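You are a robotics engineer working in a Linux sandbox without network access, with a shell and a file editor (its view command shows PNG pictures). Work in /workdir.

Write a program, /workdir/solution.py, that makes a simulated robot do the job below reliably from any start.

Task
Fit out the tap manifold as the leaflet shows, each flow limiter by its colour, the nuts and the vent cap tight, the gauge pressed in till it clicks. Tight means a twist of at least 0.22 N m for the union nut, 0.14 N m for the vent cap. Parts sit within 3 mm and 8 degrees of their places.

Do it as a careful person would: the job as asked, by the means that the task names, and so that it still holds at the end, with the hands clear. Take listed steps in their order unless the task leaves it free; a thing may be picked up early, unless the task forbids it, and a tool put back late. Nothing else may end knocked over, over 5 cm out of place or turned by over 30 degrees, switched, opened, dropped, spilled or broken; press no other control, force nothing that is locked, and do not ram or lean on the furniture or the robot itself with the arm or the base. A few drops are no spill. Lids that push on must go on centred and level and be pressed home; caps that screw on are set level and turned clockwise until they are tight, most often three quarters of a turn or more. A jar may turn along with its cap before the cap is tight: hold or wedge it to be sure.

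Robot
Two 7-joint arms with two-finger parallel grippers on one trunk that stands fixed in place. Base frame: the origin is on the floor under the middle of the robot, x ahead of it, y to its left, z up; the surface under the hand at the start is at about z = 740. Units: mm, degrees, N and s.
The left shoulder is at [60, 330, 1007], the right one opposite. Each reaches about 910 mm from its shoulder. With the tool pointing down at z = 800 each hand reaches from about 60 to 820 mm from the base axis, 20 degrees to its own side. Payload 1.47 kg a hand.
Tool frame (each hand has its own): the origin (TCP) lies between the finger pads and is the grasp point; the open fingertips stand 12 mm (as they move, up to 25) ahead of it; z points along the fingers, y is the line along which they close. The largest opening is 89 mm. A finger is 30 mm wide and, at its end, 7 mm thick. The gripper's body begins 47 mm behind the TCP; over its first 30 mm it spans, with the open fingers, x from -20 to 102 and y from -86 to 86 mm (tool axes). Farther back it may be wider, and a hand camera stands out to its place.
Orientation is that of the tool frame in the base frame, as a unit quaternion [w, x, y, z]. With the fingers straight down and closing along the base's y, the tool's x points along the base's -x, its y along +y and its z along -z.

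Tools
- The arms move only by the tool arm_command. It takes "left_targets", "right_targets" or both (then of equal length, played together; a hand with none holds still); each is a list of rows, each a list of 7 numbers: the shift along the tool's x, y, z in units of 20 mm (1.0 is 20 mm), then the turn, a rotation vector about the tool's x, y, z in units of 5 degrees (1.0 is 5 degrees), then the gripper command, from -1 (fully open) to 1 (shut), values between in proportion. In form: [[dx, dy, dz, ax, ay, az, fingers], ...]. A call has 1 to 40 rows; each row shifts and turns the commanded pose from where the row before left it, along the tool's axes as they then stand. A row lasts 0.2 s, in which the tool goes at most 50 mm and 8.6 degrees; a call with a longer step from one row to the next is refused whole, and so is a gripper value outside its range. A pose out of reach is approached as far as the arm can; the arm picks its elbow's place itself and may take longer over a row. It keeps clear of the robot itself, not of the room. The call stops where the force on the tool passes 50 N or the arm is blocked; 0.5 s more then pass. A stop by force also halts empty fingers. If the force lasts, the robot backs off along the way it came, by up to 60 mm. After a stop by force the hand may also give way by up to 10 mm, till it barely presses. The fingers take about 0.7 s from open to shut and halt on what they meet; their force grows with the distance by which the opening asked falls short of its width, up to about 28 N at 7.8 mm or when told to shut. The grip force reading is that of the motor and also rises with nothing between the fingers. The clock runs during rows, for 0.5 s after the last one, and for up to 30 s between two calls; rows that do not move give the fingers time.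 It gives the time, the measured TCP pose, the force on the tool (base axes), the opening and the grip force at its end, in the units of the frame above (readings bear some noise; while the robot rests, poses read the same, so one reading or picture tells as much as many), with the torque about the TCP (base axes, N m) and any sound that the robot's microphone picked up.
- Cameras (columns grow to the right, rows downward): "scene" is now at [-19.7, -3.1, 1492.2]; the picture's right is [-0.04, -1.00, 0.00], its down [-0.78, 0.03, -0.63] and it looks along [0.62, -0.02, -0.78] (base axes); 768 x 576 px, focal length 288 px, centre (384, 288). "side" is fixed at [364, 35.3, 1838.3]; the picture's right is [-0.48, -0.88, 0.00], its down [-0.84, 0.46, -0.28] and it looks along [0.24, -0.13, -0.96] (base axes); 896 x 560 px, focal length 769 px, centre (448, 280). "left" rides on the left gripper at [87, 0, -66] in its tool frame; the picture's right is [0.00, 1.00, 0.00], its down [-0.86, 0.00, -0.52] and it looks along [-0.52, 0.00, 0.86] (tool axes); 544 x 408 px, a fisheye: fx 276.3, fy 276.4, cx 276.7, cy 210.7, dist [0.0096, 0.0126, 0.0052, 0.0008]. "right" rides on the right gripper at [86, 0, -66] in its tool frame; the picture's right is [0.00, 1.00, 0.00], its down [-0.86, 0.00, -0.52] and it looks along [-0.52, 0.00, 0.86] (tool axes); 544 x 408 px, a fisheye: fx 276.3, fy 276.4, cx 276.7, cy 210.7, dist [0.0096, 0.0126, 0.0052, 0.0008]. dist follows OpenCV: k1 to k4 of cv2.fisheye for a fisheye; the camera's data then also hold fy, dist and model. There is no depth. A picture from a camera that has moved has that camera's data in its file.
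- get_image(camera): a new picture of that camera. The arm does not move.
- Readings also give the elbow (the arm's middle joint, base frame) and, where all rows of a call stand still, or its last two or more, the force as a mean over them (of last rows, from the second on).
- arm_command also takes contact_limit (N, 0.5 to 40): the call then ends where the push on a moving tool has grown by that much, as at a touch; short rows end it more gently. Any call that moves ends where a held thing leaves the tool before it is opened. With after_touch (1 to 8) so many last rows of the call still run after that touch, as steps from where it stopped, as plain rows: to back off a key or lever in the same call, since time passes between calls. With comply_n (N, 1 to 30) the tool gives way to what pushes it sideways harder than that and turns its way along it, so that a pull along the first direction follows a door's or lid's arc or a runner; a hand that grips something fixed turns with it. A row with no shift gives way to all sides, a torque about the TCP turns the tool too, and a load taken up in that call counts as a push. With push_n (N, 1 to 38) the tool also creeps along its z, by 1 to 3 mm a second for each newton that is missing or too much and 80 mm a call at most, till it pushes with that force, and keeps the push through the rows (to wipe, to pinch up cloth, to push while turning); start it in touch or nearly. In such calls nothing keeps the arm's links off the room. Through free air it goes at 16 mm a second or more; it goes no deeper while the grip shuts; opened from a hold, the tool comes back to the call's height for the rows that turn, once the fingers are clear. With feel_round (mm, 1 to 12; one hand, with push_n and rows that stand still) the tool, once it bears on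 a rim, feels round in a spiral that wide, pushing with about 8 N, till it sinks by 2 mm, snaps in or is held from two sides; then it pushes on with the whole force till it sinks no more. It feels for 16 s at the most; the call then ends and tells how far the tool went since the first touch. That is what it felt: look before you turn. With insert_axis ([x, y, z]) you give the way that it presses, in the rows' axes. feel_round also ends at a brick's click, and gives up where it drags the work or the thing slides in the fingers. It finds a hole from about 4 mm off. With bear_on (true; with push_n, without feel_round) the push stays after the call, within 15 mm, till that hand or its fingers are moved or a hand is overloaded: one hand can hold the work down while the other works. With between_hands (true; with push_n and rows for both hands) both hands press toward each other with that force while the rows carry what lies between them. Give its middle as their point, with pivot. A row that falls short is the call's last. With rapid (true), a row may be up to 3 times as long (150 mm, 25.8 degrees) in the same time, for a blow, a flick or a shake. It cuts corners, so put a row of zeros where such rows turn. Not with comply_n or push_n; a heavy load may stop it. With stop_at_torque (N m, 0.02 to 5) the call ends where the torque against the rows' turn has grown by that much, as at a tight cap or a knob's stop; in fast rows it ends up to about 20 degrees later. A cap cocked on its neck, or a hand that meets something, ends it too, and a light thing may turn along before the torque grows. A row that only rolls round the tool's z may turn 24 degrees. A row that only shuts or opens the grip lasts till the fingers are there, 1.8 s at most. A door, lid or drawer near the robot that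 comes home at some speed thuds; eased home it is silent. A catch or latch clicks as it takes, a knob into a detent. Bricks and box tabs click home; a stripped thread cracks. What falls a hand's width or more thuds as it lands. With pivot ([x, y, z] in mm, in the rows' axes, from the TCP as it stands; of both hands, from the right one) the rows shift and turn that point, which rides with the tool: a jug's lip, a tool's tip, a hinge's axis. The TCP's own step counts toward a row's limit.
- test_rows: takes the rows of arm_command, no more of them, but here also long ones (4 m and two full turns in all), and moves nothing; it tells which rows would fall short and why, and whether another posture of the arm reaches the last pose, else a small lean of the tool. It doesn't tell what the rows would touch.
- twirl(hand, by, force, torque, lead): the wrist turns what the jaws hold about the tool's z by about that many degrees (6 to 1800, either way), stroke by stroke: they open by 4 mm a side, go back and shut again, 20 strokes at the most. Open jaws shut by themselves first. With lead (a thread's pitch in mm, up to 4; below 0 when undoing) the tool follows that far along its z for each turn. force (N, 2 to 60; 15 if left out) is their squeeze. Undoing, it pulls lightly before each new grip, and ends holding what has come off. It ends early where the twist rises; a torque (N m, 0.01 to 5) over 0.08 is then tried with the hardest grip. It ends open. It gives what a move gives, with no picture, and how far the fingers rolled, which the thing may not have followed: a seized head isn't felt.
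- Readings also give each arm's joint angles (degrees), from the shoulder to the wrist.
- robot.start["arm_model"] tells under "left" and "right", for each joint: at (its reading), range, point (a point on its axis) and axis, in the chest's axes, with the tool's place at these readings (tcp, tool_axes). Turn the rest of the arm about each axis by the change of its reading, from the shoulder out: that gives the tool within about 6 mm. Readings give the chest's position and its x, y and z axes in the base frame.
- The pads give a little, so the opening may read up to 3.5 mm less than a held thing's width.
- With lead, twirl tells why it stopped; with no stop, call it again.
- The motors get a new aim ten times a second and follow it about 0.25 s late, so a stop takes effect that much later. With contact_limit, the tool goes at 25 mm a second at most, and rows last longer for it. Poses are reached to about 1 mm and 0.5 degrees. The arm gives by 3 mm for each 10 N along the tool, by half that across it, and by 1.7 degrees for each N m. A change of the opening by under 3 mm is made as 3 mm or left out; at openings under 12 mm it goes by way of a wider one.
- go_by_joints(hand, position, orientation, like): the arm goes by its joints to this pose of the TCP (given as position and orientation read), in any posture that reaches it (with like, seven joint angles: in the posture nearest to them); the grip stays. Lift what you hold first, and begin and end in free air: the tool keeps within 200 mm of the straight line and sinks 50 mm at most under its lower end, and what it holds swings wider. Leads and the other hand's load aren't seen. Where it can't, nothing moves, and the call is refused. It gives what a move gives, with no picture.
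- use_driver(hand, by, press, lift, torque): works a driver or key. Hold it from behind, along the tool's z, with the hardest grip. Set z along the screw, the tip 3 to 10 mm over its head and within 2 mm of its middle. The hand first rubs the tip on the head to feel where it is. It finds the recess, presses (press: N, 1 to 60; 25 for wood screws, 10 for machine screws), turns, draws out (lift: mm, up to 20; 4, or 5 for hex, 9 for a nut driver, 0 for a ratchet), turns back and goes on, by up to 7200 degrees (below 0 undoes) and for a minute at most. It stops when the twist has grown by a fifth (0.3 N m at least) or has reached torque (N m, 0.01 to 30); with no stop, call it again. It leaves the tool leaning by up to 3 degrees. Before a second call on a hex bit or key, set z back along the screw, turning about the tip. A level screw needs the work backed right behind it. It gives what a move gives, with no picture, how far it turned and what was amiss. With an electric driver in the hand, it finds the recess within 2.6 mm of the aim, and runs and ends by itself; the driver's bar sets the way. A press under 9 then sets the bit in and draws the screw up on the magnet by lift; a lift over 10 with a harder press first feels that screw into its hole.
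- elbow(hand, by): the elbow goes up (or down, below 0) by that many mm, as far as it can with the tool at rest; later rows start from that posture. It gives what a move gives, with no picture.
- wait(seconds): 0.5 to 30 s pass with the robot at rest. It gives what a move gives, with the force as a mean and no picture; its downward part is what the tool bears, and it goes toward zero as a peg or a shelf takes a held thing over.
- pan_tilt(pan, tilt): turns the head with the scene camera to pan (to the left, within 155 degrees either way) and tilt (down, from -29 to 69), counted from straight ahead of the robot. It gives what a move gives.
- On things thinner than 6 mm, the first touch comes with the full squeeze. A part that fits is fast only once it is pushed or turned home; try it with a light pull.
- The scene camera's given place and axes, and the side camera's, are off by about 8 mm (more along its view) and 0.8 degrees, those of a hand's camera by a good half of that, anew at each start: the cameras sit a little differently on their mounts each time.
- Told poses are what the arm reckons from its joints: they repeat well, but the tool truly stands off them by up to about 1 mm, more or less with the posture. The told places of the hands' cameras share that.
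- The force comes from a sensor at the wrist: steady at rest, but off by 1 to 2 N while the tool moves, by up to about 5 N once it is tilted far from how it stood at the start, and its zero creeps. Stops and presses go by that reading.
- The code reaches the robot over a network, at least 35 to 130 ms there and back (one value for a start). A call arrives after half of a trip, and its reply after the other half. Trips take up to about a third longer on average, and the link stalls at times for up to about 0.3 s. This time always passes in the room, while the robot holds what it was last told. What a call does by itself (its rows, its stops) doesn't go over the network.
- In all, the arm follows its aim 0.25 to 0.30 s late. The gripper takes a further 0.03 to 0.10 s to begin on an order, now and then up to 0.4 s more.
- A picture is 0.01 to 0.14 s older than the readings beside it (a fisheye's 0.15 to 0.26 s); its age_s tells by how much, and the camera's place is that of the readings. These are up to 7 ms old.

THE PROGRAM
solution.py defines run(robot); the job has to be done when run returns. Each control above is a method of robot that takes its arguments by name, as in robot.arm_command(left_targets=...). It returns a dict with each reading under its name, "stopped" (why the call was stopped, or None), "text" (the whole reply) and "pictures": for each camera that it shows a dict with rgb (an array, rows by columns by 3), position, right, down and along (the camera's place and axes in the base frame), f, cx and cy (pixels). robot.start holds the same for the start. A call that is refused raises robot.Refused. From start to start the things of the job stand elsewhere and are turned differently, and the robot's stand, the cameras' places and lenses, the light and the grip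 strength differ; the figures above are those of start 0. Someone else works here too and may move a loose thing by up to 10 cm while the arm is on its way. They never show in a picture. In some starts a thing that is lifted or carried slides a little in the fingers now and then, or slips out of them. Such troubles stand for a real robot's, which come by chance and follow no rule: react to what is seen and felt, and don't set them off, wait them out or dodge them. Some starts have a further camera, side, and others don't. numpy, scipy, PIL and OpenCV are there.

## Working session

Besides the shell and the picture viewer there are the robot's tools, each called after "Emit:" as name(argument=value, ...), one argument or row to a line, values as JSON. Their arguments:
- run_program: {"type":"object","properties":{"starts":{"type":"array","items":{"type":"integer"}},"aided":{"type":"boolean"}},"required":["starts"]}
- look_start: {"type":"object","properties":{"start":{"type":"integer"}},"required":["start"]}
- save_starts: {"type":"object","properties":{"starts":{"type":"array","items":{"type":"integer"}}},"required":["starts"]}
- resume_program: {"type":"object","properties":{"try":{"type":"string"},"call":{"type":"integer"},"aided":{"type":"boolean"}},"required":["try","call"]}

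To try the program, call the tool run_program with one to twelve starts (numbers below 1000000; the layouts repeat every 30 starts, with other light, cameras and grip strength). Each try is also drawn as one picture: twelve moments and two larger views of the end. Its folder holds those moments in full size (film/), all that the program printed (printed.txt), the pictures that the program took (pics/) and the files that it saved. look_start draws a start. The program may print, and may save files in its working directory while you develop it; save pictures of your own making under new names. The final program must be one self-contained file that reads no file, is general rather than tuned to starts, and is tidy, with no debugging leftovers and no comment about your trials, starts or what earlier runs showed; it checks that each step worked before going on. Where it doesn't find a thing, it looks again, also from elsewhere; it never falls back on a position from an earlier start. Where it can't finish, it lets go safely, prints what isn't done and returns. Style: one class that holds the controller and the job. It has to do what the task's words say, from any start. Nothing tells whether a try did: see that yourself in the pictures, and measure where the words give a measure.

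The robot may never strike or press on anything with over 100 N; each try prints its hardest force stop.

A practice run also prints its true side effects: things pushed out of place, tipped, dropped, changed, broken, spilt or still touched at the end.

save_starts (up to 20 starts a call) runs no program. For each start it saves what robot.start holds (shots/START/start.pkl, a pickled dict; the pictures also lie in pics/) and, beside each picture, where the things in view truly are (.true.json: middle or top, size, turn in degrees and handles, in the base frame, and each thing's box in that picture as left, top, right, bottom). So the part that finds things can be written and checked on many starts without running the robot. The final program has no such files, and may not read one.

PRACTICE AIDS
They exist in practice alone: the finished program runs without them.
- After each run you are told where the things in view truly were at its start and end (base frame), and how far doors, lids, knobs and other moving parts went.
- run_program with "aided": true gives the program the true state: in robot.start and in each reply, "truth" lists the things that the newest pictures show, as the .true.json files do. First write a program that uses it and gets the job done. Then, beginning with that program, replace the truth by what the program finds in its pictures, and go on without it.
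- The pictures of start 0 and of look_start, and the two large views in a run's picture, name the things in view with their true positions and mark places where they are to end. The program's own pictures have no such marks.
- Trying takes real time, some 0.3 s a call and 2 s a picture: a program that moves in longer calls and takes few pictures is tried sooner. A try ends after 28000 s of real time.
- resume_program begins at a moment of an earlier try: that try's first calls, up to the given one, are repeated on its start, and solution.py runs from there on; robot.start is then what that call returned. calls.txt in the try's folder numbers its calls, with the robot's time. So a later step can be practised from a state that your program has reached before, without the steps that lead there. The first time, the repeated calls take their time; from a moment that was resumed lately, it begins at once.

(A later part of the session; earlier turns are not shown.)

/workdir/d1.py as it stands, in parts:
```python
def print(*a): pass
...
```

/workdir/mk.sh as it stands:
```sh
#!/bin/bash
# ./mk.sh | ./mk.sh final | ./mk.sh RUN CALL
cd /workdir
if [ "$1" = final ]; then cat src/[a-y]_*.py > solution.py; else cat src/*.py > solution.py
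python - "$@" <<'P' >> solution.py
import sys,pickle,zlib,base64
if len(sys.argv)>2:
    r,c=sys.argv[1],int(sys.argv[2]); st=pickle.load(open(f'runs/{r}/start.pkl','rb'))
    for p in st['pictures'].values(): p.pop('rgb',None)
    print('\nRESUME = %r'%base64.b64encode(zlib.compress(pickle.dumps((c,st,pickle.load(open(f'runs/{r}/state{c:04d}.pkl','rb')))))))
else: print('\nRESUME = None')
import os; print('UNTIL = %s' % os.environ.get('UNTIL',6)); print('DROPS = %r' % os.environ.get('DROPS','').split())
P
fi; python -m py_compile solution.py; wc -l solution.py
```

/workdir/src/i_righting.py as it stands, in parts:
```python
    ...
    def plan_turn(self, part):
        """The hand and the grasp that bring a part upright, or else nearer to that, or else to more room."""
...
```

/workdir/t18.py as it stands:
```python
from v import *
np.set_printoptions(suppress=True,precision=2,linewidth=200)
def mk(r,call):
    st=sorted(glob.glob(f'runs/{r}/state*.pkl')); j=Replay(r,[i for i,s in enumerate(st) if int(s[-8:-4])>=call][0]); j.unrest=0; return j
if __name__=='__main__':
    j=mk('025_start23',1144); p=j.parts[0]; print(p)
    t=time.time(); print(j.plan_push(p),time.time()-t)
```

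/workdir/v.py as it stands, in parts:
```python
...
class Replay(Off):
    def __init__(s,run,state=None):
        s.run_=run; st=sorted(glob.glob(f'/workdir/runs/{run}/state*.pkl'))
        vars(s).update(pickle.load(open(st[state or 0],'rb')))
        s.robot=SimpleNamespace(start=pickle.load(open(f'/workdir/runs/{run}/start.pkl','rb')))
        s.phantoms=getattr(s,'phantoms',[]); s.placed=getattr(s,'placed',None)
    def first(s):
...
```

```bash
cd /workdir && sed -i "s/s.placed=getattr(s,'placed',None)/s.placed=getattr(s,'placed',None); s.misses=getattr(s,'misses',[]); s.random=np.random.default_rng(0)/" v.py && (timeout 500 python t19.py 1 40 > tmp/mc1.txt 2>&1 & timeout 500 python t25.py 1 25 > tmp/mc2.txt 2>&1; wait); cut -d' ' -f1 tmp/mc1.txt | sort | uniq -c; grep -v '^turn' tmp/mc1.txt; cut -d' ' -f1 tmp/mc2.txt | sort | uniq -c; grep -v '^turn' tmp/mc2.txt; cat src/z_dev.py
```

```text
     13 pinch
     27 turn
pinch 025_start19 431 tail [764.  45.] az 118 el -14 man [ 78. -64.] leaf [841.  91.   0.] 3s
pinch 025_start18 274 blue [624.  66.] az 260 el 0 man [-62. -44.] leaf [841.  28.   0.] 1s
pinch 024_start11 185 strainer [657. -21.] az 183 el 0 man [-79. -31.] leaf [802. -38.   0.] 4s
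pinch 024_start11 531 nut [669. -39.] az 278 el 0 man [-67. -49.] leaf [802. -38.   0.] 2s
pinch 025_start21 1053 nut [670.  -1.] az 338 el 0 man [-67.  39.] leaf [886. -47.   0.] 2s
pinch 024_start11 531 nut [ 624. -114.] az 202 el 0 man [-112. -124.] leaf [802. -38.   0.] 2s
pinch 025_start20 124 strainer [751. 214.] az 48 el 0 man [ 65. 154.] leaf [757. -41.   0.] 1s
pinch 024_start11 210 strainer [674. 187.] az 286 el 0 man [-62. 177.] leaf [802. -38.   0.] 1s
pinch 025_start21 900 tail [627.  48.] az 42 el -14 man [-110.   88.] leaf [886. -47.   0.] 2s
pinch 025_start18 152 strainer [623. 148.] az 289 el 0 man [-63.  38.] leaf [841.  28.   0.] 2s
pinch 025_start22 1307 cap [ 716. -300.] az 168 el 0 man [  29. -210.] leaf [ 790. -116.   -4.] 3s
pinch 025_start24 708 nut [ 645. -101.] az 35 el 0 man [ -42. -111.] leaf [811.  61.  -3.] 2s
pinch 025_start24 147 strainer [626. -56.] az 249 el 0 man [-60. -67.] leaf [811.  61.  -3.] 3s
      1 FAIL
     18 pinch
      6 turn
pinch 032_start79 291 tail dx 77 y 78 X 686 az 341 el -14 leaf [841.  91.   0.] 1s
pinch 032_start74 115 strainer dx 32 y 130 X 687 az 270 el 0 leaf [ 826. -188.    6.] 1s
pinch 032_start74 213 strainer dx 49 y 199 X 687 az 346 el 0 leaf [ 826. -188.    6.] 1s
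pinch 032_start93 309 tail dx 75 y -125 X 686 az 190 el -14 leaf [832.  43.   6.] 1s
pinch 032_start94 284 tail dx 67 y 40 X 686 az 288 el -14 leaf [814.  -2.  -2.] 1s
pinch 032_start79 291 tail dx 71 y 93 X 686 az 315 el -14 leaf [841.  91.   0.] 4s
pinch 036_start80 139 strainer dx 36 y 200 X 687 az 232 el 0 leaf [757. -41.   0.] 2s
pinch 032_start74 213 strainer dx 37 y 163 X 687 az 230 el -90 leaf [ 826. -188.    6.] 2s
pinch 038_start39 825 tail dx 73 y 45 X 686 az 88 el -14 leaf [832. -26.   0.] 2s
pinch 036_start77 283 tail dx 69 y 178 X 686 az 195 el -14 leaf [ 793. -158.    8.] 1s
pinch 038_start36 396 tail dx 35 y 251 X 687 az 26 el -14 leaf [823.  28.   0.] 1s
pinch 038_start39 977 tail dx 66 y 338 X 686 az 46 el -14 leaf [832. -26.   0.] 1s
pinch 038_start37 114 strainer dx 42 y -55 X 686 az 132 el 0 leaf [820.  91.   4.] 3s
FAIL 038_start38 115 strainer dx 32 y 44 X 686 az 113 el 0 leaf [787.  10.   0.] 13s
pinch 038_start39 720 tail dx 78 y 309 X 686 az 284 el -14 leaf [832. -26.   0.] 2s
pinch 038_start36 565 tail dx 71 y -120 X 687 az 141 el -14 leaf [823.  28.   0.] 1s
pinch 032_start79 316 tail dx 70 y 407 X 686 az 350 el -14 leaf [841.  91.   0.] 1s
pinch 036_start72 281 tail dx 68 y 177 X 737 az 130 el -14 leaf [880.  85.   0.] 4s
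pinch 032_start74 115 strainer dx 47 y 160 X 687 az 171 el 0 leaf [ 826. -188.    6.] 0s


import pickle, functools, traceback
np.set_printoptions(suppress=True, precision=2, linewidth=250)
VERBOSE = False
LOG = open('log.txt', 'w', buffering=1)
class Count: drop = None; dropped = []; calls = 0; pics = 0; depth = 0
def fmt(v):
    if isinstance(v, np.ndarray): return 'R' if v.shape == (3, 3) else str(v.round(1)).replace('\n', '') if v.size < 20 else 'A'
    if isinstance(v, (float, np.floating)): return '%.2f' % v
    if isinstance(v, SimpleNamespace): return 'v%d' % v.n if hasattr(v, 'lens') else '{' + ' '.join(k + '=' + fmt(x) for k, x in vars(v).items()) + '}'
    if isinstance(v, (list, tuple)): return '(' + ' '.join(map(fmt, v)) + ')' if len(v) < 8 else 'L%d' % len(v)
    return str(v)
def log(*a): LOG.write('#%d ' % Count.calls + '  ' * Count.depth + ' '.join(map(fmt, a)) + '\n')
def state(j, h):
    r = j.reading
    return 'e%s F%s T%s op%s %s%s' % ((j.pose(h)[0] - j.aim[h][0]).round(1), r[h + '_contact_force'], r[h + '_wrist_torque'], r[h + '_opening'], 'STOP' + r['stopped'].split('):')[-1][:70] if r['stopped'] else '', [l for l in r['text'].splitlines() if l.startswith('heard')] or '')
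def wrap(name, mode):
    f = getattr(Job, name)
    @functools.wraps(f)
    def g(self, *a, **k):
        if mode == 'in': log(name, *a); Count.depth += 1
        try: out = f(self, *a, **k)
        except Setback as e:
            if mode == 'in': log('SETBACK', name, e)
            raise
        finally:
            if mode == 'in': Count.depth -= 1
        if mode == 'out': log(name, *a, '->', out)
        if mode == 'arm':
            h = a[0] if isinstance(a[0], str) else self.held.hand
            if (name != 'move' or not (out or k) or np.linalg.norm(self.force(h)) > 2.5) and (name != 'fingers' or a[1] == 0 or self.held is not None or np.linalg.norm(self.force(h)) > 2.5 or VERBOSE): log(name, *a, '->', out, self.pose(h)[0], state(self, h))
        return out
    setattr(Job, name, g)
for n in 'install secure make_room pick relay set_down aim_at enter screw_tight start_thread search get_clear press_home release overview unwind read_leaflet turn_over grip examine'.split():
    if hasattr(Job, n): wrap(n, 'in')
for n in 'plan_carry plan_strokes plan_turn plan_push match_top sits confirm find_manifold find_leaflet leaflet_tints find_strays'.split(): wrap(n, 'out')
for n in 'lead swing move fingers nudge'.split(): wrap(n, 'arm')
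_see = Job.see
def see(self, hand):
    v = _see(self, hand); v.n = Count.pics
    pickle.dump({'pic': v.lens, 'last': {k: x for k, x in self.reading.items() if k not in ('pictures', 'truth')}, 'hand': hand, 'mount': self.mounts[hand], 'truth': self.robot.truth, 'held': self.held}, open('v%03d.pkl' % v.n, 'wb'))
    Count.pics += 1
    if self.held is not None and self.robot.truth:
        c = v.tool[0] + v.tool[1] @ (self.held.foot + self.held.axis * KINDS[self.held.kind].body[-1][1] / 2)
        t = min(self.robot.truth, key=lambda t: np.linalg.norm(c - t['centre']))
        if np.linalg.norm(c - t['centre']) < 25: log('TRUEHELD', v, t['name'], (t['centre'] - c) @ v.tool[1], 'tilt', t.get('tilt'))
    return v
Job.see = see
_mc = Job.match_circles
def mc(self, view, centre, marks, *a, **k):
    out = _mc(self, view, centre, marks, *a, **k)
    if self.held is not None and marks != KINDS[self.held.kind].marks: log('circles', view, centre, '->', out[0], out[1] - centre)
    return out
Job.match_circles = mc
_cal = Job.calibrate
def cal(self, hand, views):
    _cal(self, hand, views); log('calibrate', hand, str(self.mounts[hand]), self.own_sockets[hand][[0, 5]])
Job.calibrate = cal
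def dump(self): pickle.dump({k: v if k != 'first_views' else [x.n for x in v] for k, v in vars(self).items() if k not in ('robot', 'reading')}, open('state%04d.pkl' % Count.calls, 'wb'))
def stock(self): log('stock', len(self.scenery), 'missing', self.missing(), ' '.join('%s%s%.2f' % (p.kind[:3], p.foot[:2].round(1), getattr(p, 'score', 1)) for p in self.parts))
_gb = Job.get_bearings
def gb(self): _gb(self); stock(self); dump(self)
Job.get_bearings = gb
_se = Job.search
def se(self, *a): dump(self); _se(self, *a); stock(self)
Job.search = se
_to = Job.turn_over
def to(self, part): dump(self); _to(self, part)
Job.turn_over = to
_ex = Job.examine
def ex(self, part):
    n = Count.pics; _ex(self, part); mid = self.middle(part)
    T = [t for t in self.robot.truth or [] if self.apart(t['centre'], mid) < 12]
    log('EXAMINED', part.kind, 'v%d-%d' % (n, Count.pics - 1), any(p is part for p in self.parts), mid, 'az %d el %d' % (self.azimuth(part.axis), np.degrees(np.arcsin(part.axis[2]))), *[(t['name'][:6], (mid - t['centre']), 'tilt', t['tilt']) for t in T])
Job.examine = ex
_inst = Job.install
def inst(self, *a):
    dump(self)
    return _inst(self, *a)
Job.install = inst
_enter = Job.enter
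def enter(self, target, yaw, *a):
    c = Count.calls; out = _enter(self, target, yaw, *a); log('ENTERED', self.held.hand, self.held.kind, (out - target) @ self.about_vertical(yaw), 'calls', Count.calls - c, 'drift', self.drift[self.held.hand]); return out
Job.enter = enter
_tw = Job.tighten
for n in ('tighten',): wrap(n, 'out')
_ov = Job.overview
def ov(self):
    seen = {}
    _s = Job.see
    def s2(self, hand):
        v = _s(self, hand)
        for t in self.robot.truth or []:
            if t.get('tilt', 0) > 5 or 742 < t['foot_top_z'][0] < 790: seen[t['name'] + str(t['centre'])] = t
        return v
    Job.see = s2
    try: return _ov(self)
    finally:
        Job.see = _s
        for t in seen.values(): log('ODD', t)
Job.overview = ov
_aim = Job.aim_at
def aim(self, *a):
    k = self.held.kind; k = 'limiter' if k in COLOURS else k
    if k in DROPS and k not in Count.dropped:
        Count.dropped.append(k); Count.drop = int(np.random.default_rng(int(abs(self.pose(self.held.hand)[0][1]) * 10)).integers(3, 22)); Count.width = self.held.width
    return _aim(self, *a)
_lead = Job.lead
def ld(self, *a, **k):
    Count.drop = None
    return _lead(self, *a, **k)
Job.lead = ld
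_gc = Job.get_clear
def gc(self, *a):
    Count.drop = None
    return _gc(self, *a)
Job.get_clear = gc
Job.aim_at = aim
class Proxy:
    def __init__(s, r): s.r = r; s.start = r.start; s.Refused = r.Refused; s.truth = None
    def __getattr__(s, n):
        f = getattr(s.r, n)
        def g(**k):
            if n == 'arm_command' and Count.drop is not None:
                rows = k.get('left_targets') or k['right_targets']
                if Count.drop < len(rows):
                    rows += [[0, 0, 0, 0, 0, 0, 1] for _ in range(Count.drop + 5 - len(rows))]
                    for row in rows[Count.drop:Count.drop + 2]: row[6] = 1 - 2 * (Count.width + 7) / 89
                    del rows[40:]; Count.drop = None; log('FORCED DROP')
                else: Count.drop -= len(rows) + 2; Count.drop = max(Count.drop, 0)
            Count.calls += 1; out = f(**k)
            if 'truth' in out: s.truth = out['truth']
            return out
        return g
def run(robot):
    proxy = Proxy(robot)
    try:
        if RESUME:
            import base64, zlib
            Count.calls, start, st = pickle.loads(zlib.decompress(base64.b64decode(RESUME)))
            now = dict(robot.start); proxy.start = start
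            job = Job(proxy); vars(job).update(st); job.first_views = []
            if 'left_position' in now: job.reading = now
            else: job.rest()
            if job.aim is None: job.rest(); job.aim = {h: job.pose(h) for h in SIDES}; job.opening = {h: job.reading[h + '_opening'] for h in SIDES}
            pickle.dump(start, open('start.pkl', 'wb'))
            _st = Job.steps; Job.steps = lambda s: _st(s)[:max(0, len(_st(s)) - 6 + UNTIL)]; job.fit_out()
            job.finish()
        else:
            pickle.dump(dict(robot.start), open('start.pkl', 'wb'))
            Job(proxy).run()
    except Exception:
        log(traceback.format_exc()); raise
```

```bash
cd /workdir && UNTIL=3 ./mk.sh 041_start46 1223 && ls runs | tail -12
```

```text
1779 solution.py
038_start40
038_start41
039_start37
040_start38
041_start42
041_start43
041_start44
041_start45
041_start46
041_start47
041_start48
041_start49
```

Emit:
resume_program(
  try="041_start46",
  call=1223,
  aided=true,
)

```text
start 46: the program ran to its end; ended at 1695 s after 119 calls; force stops 0; side effects: none; picture: runs/042_start46/film.png
truly, at the start (base frame, mm): mesh strainer middle [488.0, 173.0, 750.0], turned -73.0 degrees; green flow limiter middle [516.0, -164.0, 748.0], turned -77.0 degrees; hose tail middle [500.0, -27.0, 760.0], turned 117.0 degrees; mesh strainer middle [487.0, 24.0, 750.0], turned 172.0 degrees; orange flow limiter middle [422.0, -382.0, 748.0], turned -131.0 degrees; hose tail middle [600.0, 39.0, 760.0], turned 11.0 degrees; mesh strainer middle [568.0, 210.0, 750.0], turned 11.0 degrees; blue flow limiter middle [469.0, -187.0, 748.0], turned -52.0 degrees; hose tail middle [628.0, -101.0, 760.0], turned 47.0 degrees; mesh strainer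 middle [768.0, -28.0, 750.0], turned 126.0 degrees; green flow limiter middle [498.0, -343.0, 748.0], turned -168.0 degrees; hose tail middle [637.0, 244.0, 760.0], turned 32.0 degrees; union nut middle [574.0, -115.0, 752.0], turned -70.0 degrees; union nut middle [574.0, -224.0, 752.0], turned -88.0 degrees; union nut middle [512.0, -271.0, 752.0], turned -80.0 degrees; union nut middle [608.0, -409.0, 752.0], turned -15.0 degrees
truly, at the end (base frame, mm): mesh strainer middle [686.0, -123.0, 801.0], turned -98.0 degrees; green flow limiter middle [686.0, 9.0, 819.0], turned -58.0 degrees; hose tail middle [686.0, -188.0, 838.0], turned 94.0 degrees; mesh strainer middle [686.0, -189.0, 801.0], turned 168.0 degrees; orange flow limiter middle [685.0, -57.0, 819.0], turned -99.0 degrees; hose tail middle [685.0, -57.0, 838.0], turned -24.0 degrees; mesh strainer middle [686.0, -57.0, 801.0], turned -18.0 degrees; blue flow limiter middle [686.0, -123.0, 819.0], turned -54.0 degrees; hose tail middle [686.0, 10.0, 838.0], turned 37.0 degrees; mesh strainer middle [685.0, 9.0, 801.0], turned -49.0 degrees; hose tail middle [685.0, -122.0, 838.0], turned 142.0 degrees; union nut middle [574.0, -115.0, 752.0], turned -70.0 degrees; union nut middle [574.0, -224.0, 752.0], turned -88.0 degrees; union nut middle [512.0, -271.0, 752.0], turned -80.0 degrees; union nut middle [608.0, -409.0, 752.0], turned -15.0 degrees; pressure gauge middle [810.0, 126.0, 761.0], turned 39.0 degrees
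Setback: the tail slipped in the fingers
The manifold is fitted out.
```

```bash
cd /workdir && cut -c1-260 runs/042_start46/log.txt | head -60; UNTIL=3 ./mk.sh 041_start48 544
```

```text
#1223 turn_over {kind=tail foot=[629.1  50.6 755.3] axis=[-0.2 -1.  -0.2] score=0.56}
#1223   plan_turn {kind=tail foot=[629.1  50.6 755.3] axis=[-0.2 -1.  -0.2] score=0.56} -> (right {kind=tail foot=[-14.   17.7  12.2] axis=[ 0.2 -0.9  0.3] width=43.65 slack=31.65 tilt=5 attitude=R position=[617.8  31.9 768.6] way=[0. 0. 1.] cost=0.45})
#1225   grip right {kind=tail foot=[629.1  50.6 755.3] axis=[-0.2 -1.  -0.2] score=0.56} [617.8  31.9 768.6] R 43.65 5 [0. 0. 1.] 31.65
#1229     fingers right 0 -> None [617.5  31.5 768.8] e[-0.3 -0.3 -0. ] F[0.1, -0.1, 0.5] T[0.02, 0.0, -0.01] op42.4 
#1233   set_down
#1235     SETBACK set_down the tail slipped in the fingers
#1235   SETBACK turn_over the tail slipped in the fingers
#1235 get_clear the tail slipped in the fingers
#1237 set_down
#1239   lead [390.  -16.7 753.1] -> False [386.8   7.2 784.1] e[0. 0. 0.] F[0.4, -0.3, 0.3] T[0.04, 0.04, 0.0] op11.6 STOP the force on the tool changed by as much as was asked; the commanded 
#1239   release
#1241   examine {kind=tail foot=[390.  -16.7 755.1] axis=[-0.5  0.8 -0.2]}
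#1254   EXAMINED tail v1-4 True [386.4   8.1 760. ] az 0 el 90 (hose t [-2.6  0.1  0. ] tilt 0)
#1254 install {kind=tail foot=[599.1  40.2 740. ] axis=[0. 0. 1.] score=0.86} 2
#1254   plan_carry {kind=tail foot=[599.1  40.2 740. ] axis=[0. 0. 1.] score=0.86} 2 -> {cost=0.81 hand=right tilt=15 yaw=46.48 goal_yaw=11.63}
#1254   pick {kind=tail foot=[599.1  40.2 740. ] axis=[0. 0. 1.] score=0.86} {cost=0.81 hand=right tilt=15 yaw=46.48 goal_yaw=11.63}
#1256     unwind right
#1261     match_top v5 tail [596.9  37.1 740. ] 3 -> (0.76 [596.7  37.  740. ])
#1261     confirm {kind=tail foot=[596.7  37.  740. ] axis=[0. 0. 1.] score=0.86} {cost=0.81 hand=right tilt=15 yaw=46.48 goal_yaw=11.63} -> True
#1261     grip right {kind=tail foot=[596.7  37.  740. ] axis=[0. 0. 1.] score=0.86} [595.8  36.  787. ] R 12 15
#1264       fingers right 0 -> None [595.6  37.5 786.3] e[-0.1  1.3 -0.4] F[0.5, 0.0, 0.8] T[0.03, 0.04, 0.01] op12.0 
#1266   aim_at 2 {cost=0.81 hand=right tilt=15 yaw=46.48 goal_yaw=11.63}
#1269     TRUEHELD v7 hose tail [ 2.4  0.7 -0.2] tilt 0
#1269     circles v7 [684.6 -56.7 827. ] -> 0.50 [-1.3  0.2  0. ]
#1269   enter [683.3 -56.5 815. ] 11.63
#1272     lead [682.9 -56.7 820. ] -> True [682.8 -57.3 866. ] e[-0.  -0.5 -0.4] F[0.3, -0.3, -0.1] T[0.04, 0.05, 0.01] op12.0 
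#1272   ENTERED right tail [-0.5 -0.6  0. ] calls 3 drift [-0.4 -0.1  0. ]
#1272   release
#1274 secure
#1277   sits tail 2 {cost=0.81 hand=right tilt=15 yaw=46.48 goal_yaw=11.63} -> True
#1277 install {kind=tail foot=[499.2 -26.3 740. ] axis=[0. 0. 1.] score=0.79} 4
#1277   plan_carry {kind=tail foot=[499.2 -26.3 740. ] axis=[0. 0. 1.] score=0.79} 4 -> {cost=0.00 hand=right tilt=15 yaw=34.66 goal_yaw=12.75}
#1277   pick {kind=tail foot=[499.2 -26.3 740. ] axis=[0. 0. 1.] score=0.79} {cost=0.00 hand=right tilt=15 yaw=34.66 goal_yaw=12.75}
#1281     match_top v9 tail [498.7 -27.3 740. ] 3 -> (0.56 [498.3 -27.2 740. ])
#1281     confirm {kind=tail foot=[498.3 -27.2 740. ] axis=[0. 0. 1.] score=0.79} {cost=0.00 hand=right tilt=15 yaw=34.66 goal_yaw=12.75} -> True
#1281     grip right {kind=tail foot=[498.3 -27.2 740. ] axis=[0. 0. 1.] score=0.79} [497.2 -27.9 787. ] R 12 15
#1284       fingers right 0 -> None [496.9 -29.1 787.2] e[-0.3 -1.2  0.1] F[0.5, 0.0, 0.3] T[-0.01, 0.06, 0.01] op12.0 
#1286   aim_at 4 {cost=0.00 hand=right tilt=15 yaw=34.66 goal_yaw=12.75}
#1289     TRUEHELD v11 hose tail [1.9 0.8 0.4] tilt 0
#1289     circles v11 [ 684.5 -188.7  827. ] -> 0.50 [-1.1  0.1  0. ]
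#1289   enter [ 683.4 -188.6  815. ] 12.75
#1292     lead [ 683.1 -188.8  820. ] -> True [ 681.5 -188.9  867.1] e[ 0.5  0.4 -0. ] F[0.8, -0.3, -0.1] T[0.03, 0.11, 0.02] op12.0 
#1292   ENTERED right tail [0.4 0.2 0. ] calls 3 drift [-0.4 -0.1  0. ]
#1292   release
#1294 secure
#1297   sits tail 4 {cost=0.00 hand=right tilt=15 yaw=34.66 goal_yaw=12.75} -> True
#1297 install {kind=tail foot=[470.5  59.1 740. ] axis=[0. 0. 1.]} 1
#1297   plan_carry {kind=tail foot=[470.5  59.1 740. ] axis=[0. 0. 1.]} 1 -> {cost=0.00 hand=right tilt=15 yaw=43.46 goal_yaw=28.50}
#1297   pick {kind=tail foot=[470.5  59.1 740. ] axis=[0. 0. 1.]} {cost=0.00 hand=right tilt=15 yaw=43.46 goal_yaw=28.50}
#1301     match_top v13 tail [469.1  59.1 740. ] 3 -> (0.50 [468.7  58.9 740. ])
#1301     confirm {kind=tail foot=[468.7  58.9 740. ] axis=[0. 0. 1.]} {cost=0.00 hand=right tilt=15 yaw=43.46 goal_yaw=28.50} -> True
#1301     grip right {kind=tail foot=[468.7  58.9 740. ] axis=[0. 0. 1.]} [467.8  58.1 787. ] R 12 15
#1304       fingers right 0 -> None [468.3  57.9 787.2] e[ 0.6 -0.2  0.1] F[0.9, 0.1, 0.5] T[0.0, 0.11, 0.01] op12.0 
#1306   aim_at 1 {cost=0.00 hand=right tilt=15 yaw=43.46 goal_yaw=28.50}
#1309     TRUEHELD v15 hose tail [1.1 0.4 0.5] tilt 0
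#1309     circles v15 [684.7   9.3 827. ] -> 0.49 [-0.9  0.3  0. ]
#1309   enter [683.8   9.6 815. ] 28.50
#1314     lead [683.5   9.3 820. ] -> True [683.2   8.7 867. ] e[ 0.3 -0.2 -0.3] F[0.7, 0.3, -0.1] T[-0.05, 0.08, 0.0] op12.0 
#1314   ENTERED right tail [-0.1 -0.6  0. ] calls 5 drift [-0.4 -0.1  0. ]
#1314   release
1779 solution.py
```

Emit:
resume_program(
  try="041_start48",
  call=544,
  aided=true,
)

```text
start 48: the program ran to its end; ended at 922 s after 155 calls; force stops 0; side effects: none; picture: runs/043_start48/film.png
truly, at the start (base frame, mm): mesh strainer middle [598.0, 147.0, 750.0], turned -128.0 degrees; green flow limiter middle [529.0, -98.0, 748.0], turned -89.0 degrees; hose tail middle [505.0, 365.0, 760.0], turned -152.0 degrees; mesh strainer middle [422.0, 433.0, 750.0], turned 173.0 degrees; orange flow limiter middle [413.0, -187.0, 748.0], turned -64.0 degrees; hose tail middle [788.0, 266.0, 760.0], turned -63.0 degrees; mesh strainer middle [473.0, 118.0, 750.0], turned 97.0 degrees; blue flow limiter middle [521.0, 22.0, 748.0], turned 8.0 degrees; hose tail middle [529.0, 99.0, 760.0], turned -162.0 degrees; mesh strainer middle [632.0, 473.0, 750.0], turned 7.0 degrees; green flow limiter middle [549.0, -192.0, 748.0], turned -124.0 degrees; hose tail middle [824.0, 467.0, 760.0], turned 55.0 degrees; union nut middle [583.0, 13.0, 752.0], turned -70.0 degrees; union nut middle [589.0, -70.0, 752.0], turned 126.0 degrees; union nut middle [598.0, -168.0, 752.0], turned -115.0 degrees; union nut middle [591.0, -330.0, 752.0], turned -116.0 degrees
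truly, at the end (base frame, mm): mesh strainer middle [686.0, 143.0, 801.0], turned -163.0 degrees; green flow limiter middle [686.0, 209.0, 819.0], turned -58.0 degrees; hose tail middle [685.0, 209.0, 838.0], turned -167.0 degrees; orange flow limiter middle [685.0, 143.0, 819.0], turned -30.0 degrees; hose tail middle [686.0, 143.0, 838.0], turned -88.0 degrees; mesh strainer middle [686.0, 77.0, 801.0], turned 95.0 degrees; blue flow limiter middle [685.0, 77.0, 819.0], turned 20.0 degrees; hose tail middle [685.0, 77.0, 838.0], turned -159.0 degrees; mesh strainer middle [686.0, 11.0, 801.0], turned 19.0 degrees; green flow limiter middle [686.0, 11.0, 819.0], turned -111.0 degrees; hose tail middle [685.0, 10.0, 838.0], turned -29.0 degrees; union nut middle [583.0, 13.0, 752.0], turned -70.0 degrees; union nut middle [589.0, -70.0, 752.0], turned 126.0 degrees; union nut middle [598.0, -168.0, 752.0], turned -115.0 degrees; union nut middle [591.0, -330.0, 752.0], turned -116.0 degrees; pressure gauge middle [871.0, 310.0, 761.0], turned 91.0 degrees
The manifold is fitted out.
```

```bash
cd /workdir && grep -n -E "turn_over|plan_turn|EXAMINED|SETBACK|fingers .* 0 " runs/043_start48/log.txt | cut -c1-260 | head -20; python - <<'P'
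from t18 import *
for r,c in (('038_start37',222),('038_start38',216)):
    j=mk(r,c); 
    for p in j.parts:
        if p.axis[2]<.9: print(r,p.kind,p.foot,p.axis, j.plan_turn(p))
P
UNTIL=1 ./mk.sh 038_start38 216
```

```text
1:#544 turn_over {kind=tail foot=[813.7 472.6 755.3] axis=[-0.5 -0.8 -0.2] score=0.77}
2:#544   plan_turn {kind=tail foot=[813.7 472.6 755.3] axis=[-0.5 -0.8 -0.2] score=0.77} -> (left {kind=tail foot=[ -1.8 -17.7  17. ] axis=[-0.3  0.9  0.1] width=43.65 slack=31.65 tilt=25 attitude=R position=[803.7 456.9 771.4] way=[0. 0. 1.] cost=1.60})
4:#548     fingers left 0 -> None [802.9 456.6 771.2] e[-0.7 -0.3 -0.3] F[0.0, 0.2, 0.2] T[-0.02, 0.02, 0.0] op42.9 
10:#574     EXAMINED tail v1-4 True [470.2  28.6 750.5] az -140 el -14 (hose t [ 0.2 -0.4  0.5] tilt 104)
11:#574 turn_over {kind=tail foot=[485.1  41.1 755.3] axis=[-0.7 -0.6 -0.2]}
12:#574   plan_turn {kind=tail foot=[485.1  41.1 755.3] axis=[-0.7 -0.6 -0.2]} -> (left {kind=tail foot=[-14.4   0.   22.8] axis=[ 1.  -0.  -0.1] width=23 slack=0 tilt=64.00 attitude=R position=[468.3  27.  771. ] way=[0. 0. 1.] cost=5.56})
14:#580     fingers left 0 -> None [467.8  26.9 771.6] e[-0.4 -0.   0.4] F[-0.2, 0.0, -0.3] T[0.03, 0.0, 0.02] op23.5 
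20:#605     EXAMINED tail v6-9 True [464.3  34.9 760. ] az 0 el 90 (hose t [ 1.3 -0.1  0. ] tilt 0)
27:#615       fingers left 0 -> None [786.1 266.8 786.6] e[-0.4  0.3 -0.2] F[-0.4, 0.1, 0.1] T[0.0, -0.01, 0.01] op12.1 
43:#637       fingers left 0 -> None [527.8  99.6 786.2] e[-0.1 -0.3 -0.6] F[-0.2, 0.1, -0.1] T[0.0, -0.01, 0.02] op12.1 
59:#659       fingers left 0 -> None [503.3 364.  786.7] e[ 0.2 -0.1 -0.2] F[-0.2, 0.0, -0.3] T[0.01, -0.01, 0.01] op12.1 
76:#683       fingers right 0 -> None [462.4  33.7 787.5] e[0.2 0.2 0.3] F[0.5, 0.4, -0.8] T[-0.06, 0.04, -0.01] op12.1 
038_start37 strainer [718.46 -68.81 755.  ] [ 0.5  -0.87  0.  ] ('right', namespace(kind='strainer', foot=array([-12.3 ,  -8.66,  19.88]), axis=array([0.49, 0.87, 0.09]), width=np.float64(25.119931384842502), slack=np.float64(9.119931384842502), tilt=10, attitude=array([[ 0.98,  0.  ,  0.17],
       [ 0.  , -1.  ,  0.  ],
       [ 0.17,  0.  , -0.98]]), position=array([727.12, -77.47, 776.72]), way=array([0., 0., 1.]), cost=np.float64(1.8171838194836558)))
038_start38 strainer [753.82  15.6  748.  ] [-0.94  0.34  0.  ] ('left', namespace(kind='strainer', foot=array([ 2.02,  2.59, 23.86]), axis=array([-0.93, -0.26, -0.25]), width=np.float64(20.243709687013663), slack=np.float64(4.243709687013663), tilt=15, attitude=array([[ 0.96, -0.09,  0.26],
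       [-0.08, -1.  , -0.02],
       [ 0.26,  0.  , -0.97]]), position=array([745.95,  18.88, 770.52]), way=array([0., 0., 1.]), cost=np.float64(14.92213489450779)))
1779 solution.py
```

Emit:
resume_program(
  try="038_start38",
  call=216,
  aided=true,
)

```text
start 38: the program ran to its end; ended at 515 s after 148 calls; force stops 0; side effects: none; picture: runs/044_start38/film.png
truly, at the start (base frame, mm): mesh strainer middle [472.0, 140.0, 750.0], turned -143.0 degrees; green flow limiter middle [464.0, -77.0, 748.0], turned -128.0 degrees; hose tail middle [590.0, 182.0, 760.0], turned -89.0 degrees; mesh strainer middle [762.0, 29.0, 750.0], turned -77.0 degrees; orange flow limiter middle [635.0, -374.0, 748.0], turned 157.0 degrees; hose tail middle [539.0, 281.0, 760.0], turned 72.0 degrees; mesh strainer middle [420.0, 248.0, 750.0], turned 158.0 degrees; blue flow limiter middle [506.0, -127.0, 748.0], turned 147.0 degrees; hose tail middle [581.0, 235.0, 760.0], turned 80.0 degrees; mesh strainer middle [598.0, 47.0, 750.0], turned 42.0 degrees; green flow limiter middle [497.0, -172.0, 748.0], turned 165.0 degrees; hose tail middle [522.0, 62.0, 760.0], turned 82.0 degrees; union nut middle [556.0, -49.0, 752.0], turned 104.0 degrees; union nut middle [562.0, -136.0, 752.0], turned -94.0 degrees; union nut middle [608.0, -247.0, 752.0], turned 0.0 degrees; union nut middle [622.0, -307.0, 752.0], turned 18.0 degrees
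truly, at the end (base frame, mm): mesh strainer middle [686.0, 43.0, 801.0], turned -157.0 degrees; green flow limiter middle [464.0, -77.0, 748.0], turned -128.0 degrees; hose tail middle [590.0, 182.0, 760.0], turned -89.0 degrees; mesh strainer middle [686.0, -89.0, 801.0], turned 47.0 degrees; orange flow limiter middle [635.0, -374.0, 748.0], turned 157.0 degrees; hose tail middle [539.0, 281.0, 760.0], turned 72.0 degrees; mesh strainer middle [686.0, 109.0, 801.0], turned 162.0 degrees; blue flow limiter middle [506.0, -127.0, 748.0], turned 147.0 degrees; hose tail middle [581.0, 235.0, 760.0], turned 80.0 degrees; mesh strainer middle [686.0, -23.0, 801.0], turned 29.0 degrees; green flow limiter middle [497.0, -172.0, 748.0], turned 165.0 degrees; hose tail middle [522.0, 62.0, 760.0], turned 82.0 degrees; union nut middle [556.0, -49.0, 752.0], turned 104.0 degrees; union nut middle [562.0, -136.0, 752.0], turned -94.0 degrees; union nut middle [608.0, -247.0, 752.0], turned 0.0 degrees; union nut middle [622.0, -307.0, 752.0], turned 18.0 degrees
The manifold is fitted out.
```

```bash
cd /workdir && rm -rf src_044 && cp -r src src_044 && grep -E "turn_over|EXAMINED|SETBACK|fingers .* 0 " runs/044_start38/log.txt | cut -c1-200 | head -12; UNTIL=1 ./mk.sh 038_start37 222
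```

```text
#216 turn_over {kind=strainer foot=[753.8  15.6 748. ] axis=[-0.9  0.3  0. ] score=0.68}
#222     fingers left 0 -> None [745.8  18.9 769.8] e[-0.1  0.  -0.5] F[0.1, 0.2, 0.0] T[-0.03, 0.03, -0.01] op16.0 
#249     EXAMINED strainer v1-4 True [410.   0. 748.] az 140 el 0 (mesh s [0. 1. 0.] tilt 91)
#249 turn_over {kind=strainer foot=[417.7  -6.4 748. ] axis=[-0.8  0.6  0. ]}
#254     fingers right 0 -> None [404.8   5.4 767.7] e[ 0.4  0.4 -0.2] F[0.4, 0.0, 0.3] T[-0.02, 0.04, 0.01] op16.0 
#278     EXAMINED strainer v6-9 True [406.6  25.9 750. ] az 0 el 90 (mesh s [-0.4  0.9  0. ] tilt 0)
#287       fingers left 0 -> None [596.5  47.3 778.4] e[ 0.1 -0.1  0.6] F[0.0, 0.4, 0.1] T[-0.08, 0.0, -0.02] op16.0 
#308       fingers right 0 -> None [471.9 138.  777.5] e[-0.4 -0.6 -0. ] F[0.0, 0.6, 0.4] T[-0.09, -0.01, -0.02] op16.0 
#329       fingers left 0 -> None [418.5 249.1 777.4] e[-0.4  0.2 -0.1] F[0.0, 0.6, -0.2] T[-0.12, -0.01, -0.03] op15.6 
#350       fingers right 0 -> None [406.2  24.2 777.3] e[-0.  -0.5 -0.2] F[0.4, 0.4, 0.0] T[-0.07, 0.05, -0.01] op16.0 
1779 solution.py
```

Emit:
resume_program(
  try="038_start37",
  call=222,
  aided=true,
)

```text
start 37: the program ran to its end; ended at 632 s after 231 calls; force stops 0; side effects: none; picture: runs/045_start37/film.png
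truly, at the start (base frame, mm): mesh strainer middle [636.0, 333.0, 750.0], turned 7.0 degrees; green flow limiter middle [554.0, -2.0, 748.0], turned -51.0 degrees; hose tail middle [555.0, 466.0, 760.0], turned 155.0 degrees; mesh strainer middle [543.0, 345.0, 750.0], turned 110.0 degrees; orange flow limiter middle [373.0, -137.0, 748.0], turned -130.0 degrees; hose tail middle [469.0, 117.0, 760.0], turned -52.0 degrees; mesh strainer middle [595.0, 355.0, 750.0], turned -78.0 degrees; blue flow limiter middle [483.0, -72.0, 748.0], turned -23.0 degrees; hose tail middle [578.0, 301.0, 760.0], turned 132.0 degrees; mesh strainer middle [758.0, -70.0, 750.0], turned 169.0 degrees; green flow limiter middle [500.0, -189.0, 748.0], turned -154.0 degrees; hose tail middle [532.0, 233.0, 760.0], turned 120.0 degrees; union nut middle [546.0, 71.0, 752.0], turned 101.0 degrees; union nut middle [564.0, -52.0, 752.0], turned -69.0 degrees; union nut middle [573.0, -186.0, 752.0], turned 153.0 degrees; union nut middle [603.0, -246.0, 752.0], turned 10.0 degrees
truly, at the end (base frame, mm): mesh strainer middle [686.0, 27.0, 801.0], turned -18.0 degrees; green flow limiter middle [554.0, -2.0, 748.0], turned -51.0 degrees; hose tail middle [555.0, 466.0, 760.0], turned 155.0 degrees; mesh strainer middle [686.0, 93.0, 801.0], turned 91.0 degrees; orange flow limiter middle [373.0, -137.0, 748.0], turned -130.0 degrees; hose tail middle [469.0, 117.0, 760.0], turned -52.0 degrees; mesh strainer middle [686.0, 159.0, 801.0], turned -89.0 degrees; blue flow limiter middle [483.0, -72.0, 748.0], turned -23.0 degrees; hose tail middle [578.0, 301.0, 760.0], turned 132.0 degrees; mesh strainer middle [686.0, -39.0, 801.0], turned -73.0 degrees; green flow limiter middle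 [500.0, -189.0, 748.0], turned -154.0 degrees; hose tail middle [532.0, 233.0, 760.0], turned 120.0 degrees; union nut middle [546.0, 71.0, 752.0], turned 101.0 degrees; union nut middle [564.0, -52.0, 752.0], turned -69.0 degrees; union nut middle [573.0, -186.0, 752.0], turned 153.0 degrees; union nut middle [603.0, -246.0, 752.0], turned 10.0 degrees
The manifold is fitted out.
```

```bash
cd /workdir && grep -E "turn_over|EXAMINED|SETBACK" runs/045_start37/log.txt | cut -c1-200 | head -14; awk 'length>120' src/[a-y]_*.py; DROPS="strainer limiter tail nut gauge cap" ./mk.sh; df -h /workdir | tail -1; cat sm.sh
```

```text
#222 turn_over {kind=strainer foot=[718.5 -68.8 755. ] axis=[ 0.5 -0.9  0. ] score=0.65}
#254     EXAMINED strainer v1-4 True [409.2 -30.7 748. ] az -10 el 0 (mesh s [-0.8 -1.7  0. ] tilt 91)
#254 turn_over {kind=strainer foot=[399.4 -28.9 748. ] axis=[ 1.  -0.2  0. ]}
#272     EXAMINED strainer v6-6 False [452.5  39.9 748. ] az 59 el 0
#364   EXAMINED strainer v31-34 True [400.8  64.8 750. ] az 0 el 90 (mesh s [-1.2 -1.2  0. ] tilt 0)
1779 solution.py
/dev/vda        252G   17G   65G  21% /
#!/bin/bash
for r in runs/$1*; do echo "== $r $(ls -l --time-style=+%T $r/start.pkl $r/log.txt | awk '{print $6}' | tr '\n' ' ') $(tail -1 $r/log.txt | cut -c1-6)"; grep "EXAMINED\|SETBACK install\|SETBACK turn_over\|SETBACK search\|SETBACK overview\|ODD\|Error\|relay {\|sits.*False\|^#[0-9]* SETBACK" $r/log.txt | cut -c1-190; tail -2 $r/printed.txt | cut -c1-200; done
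```

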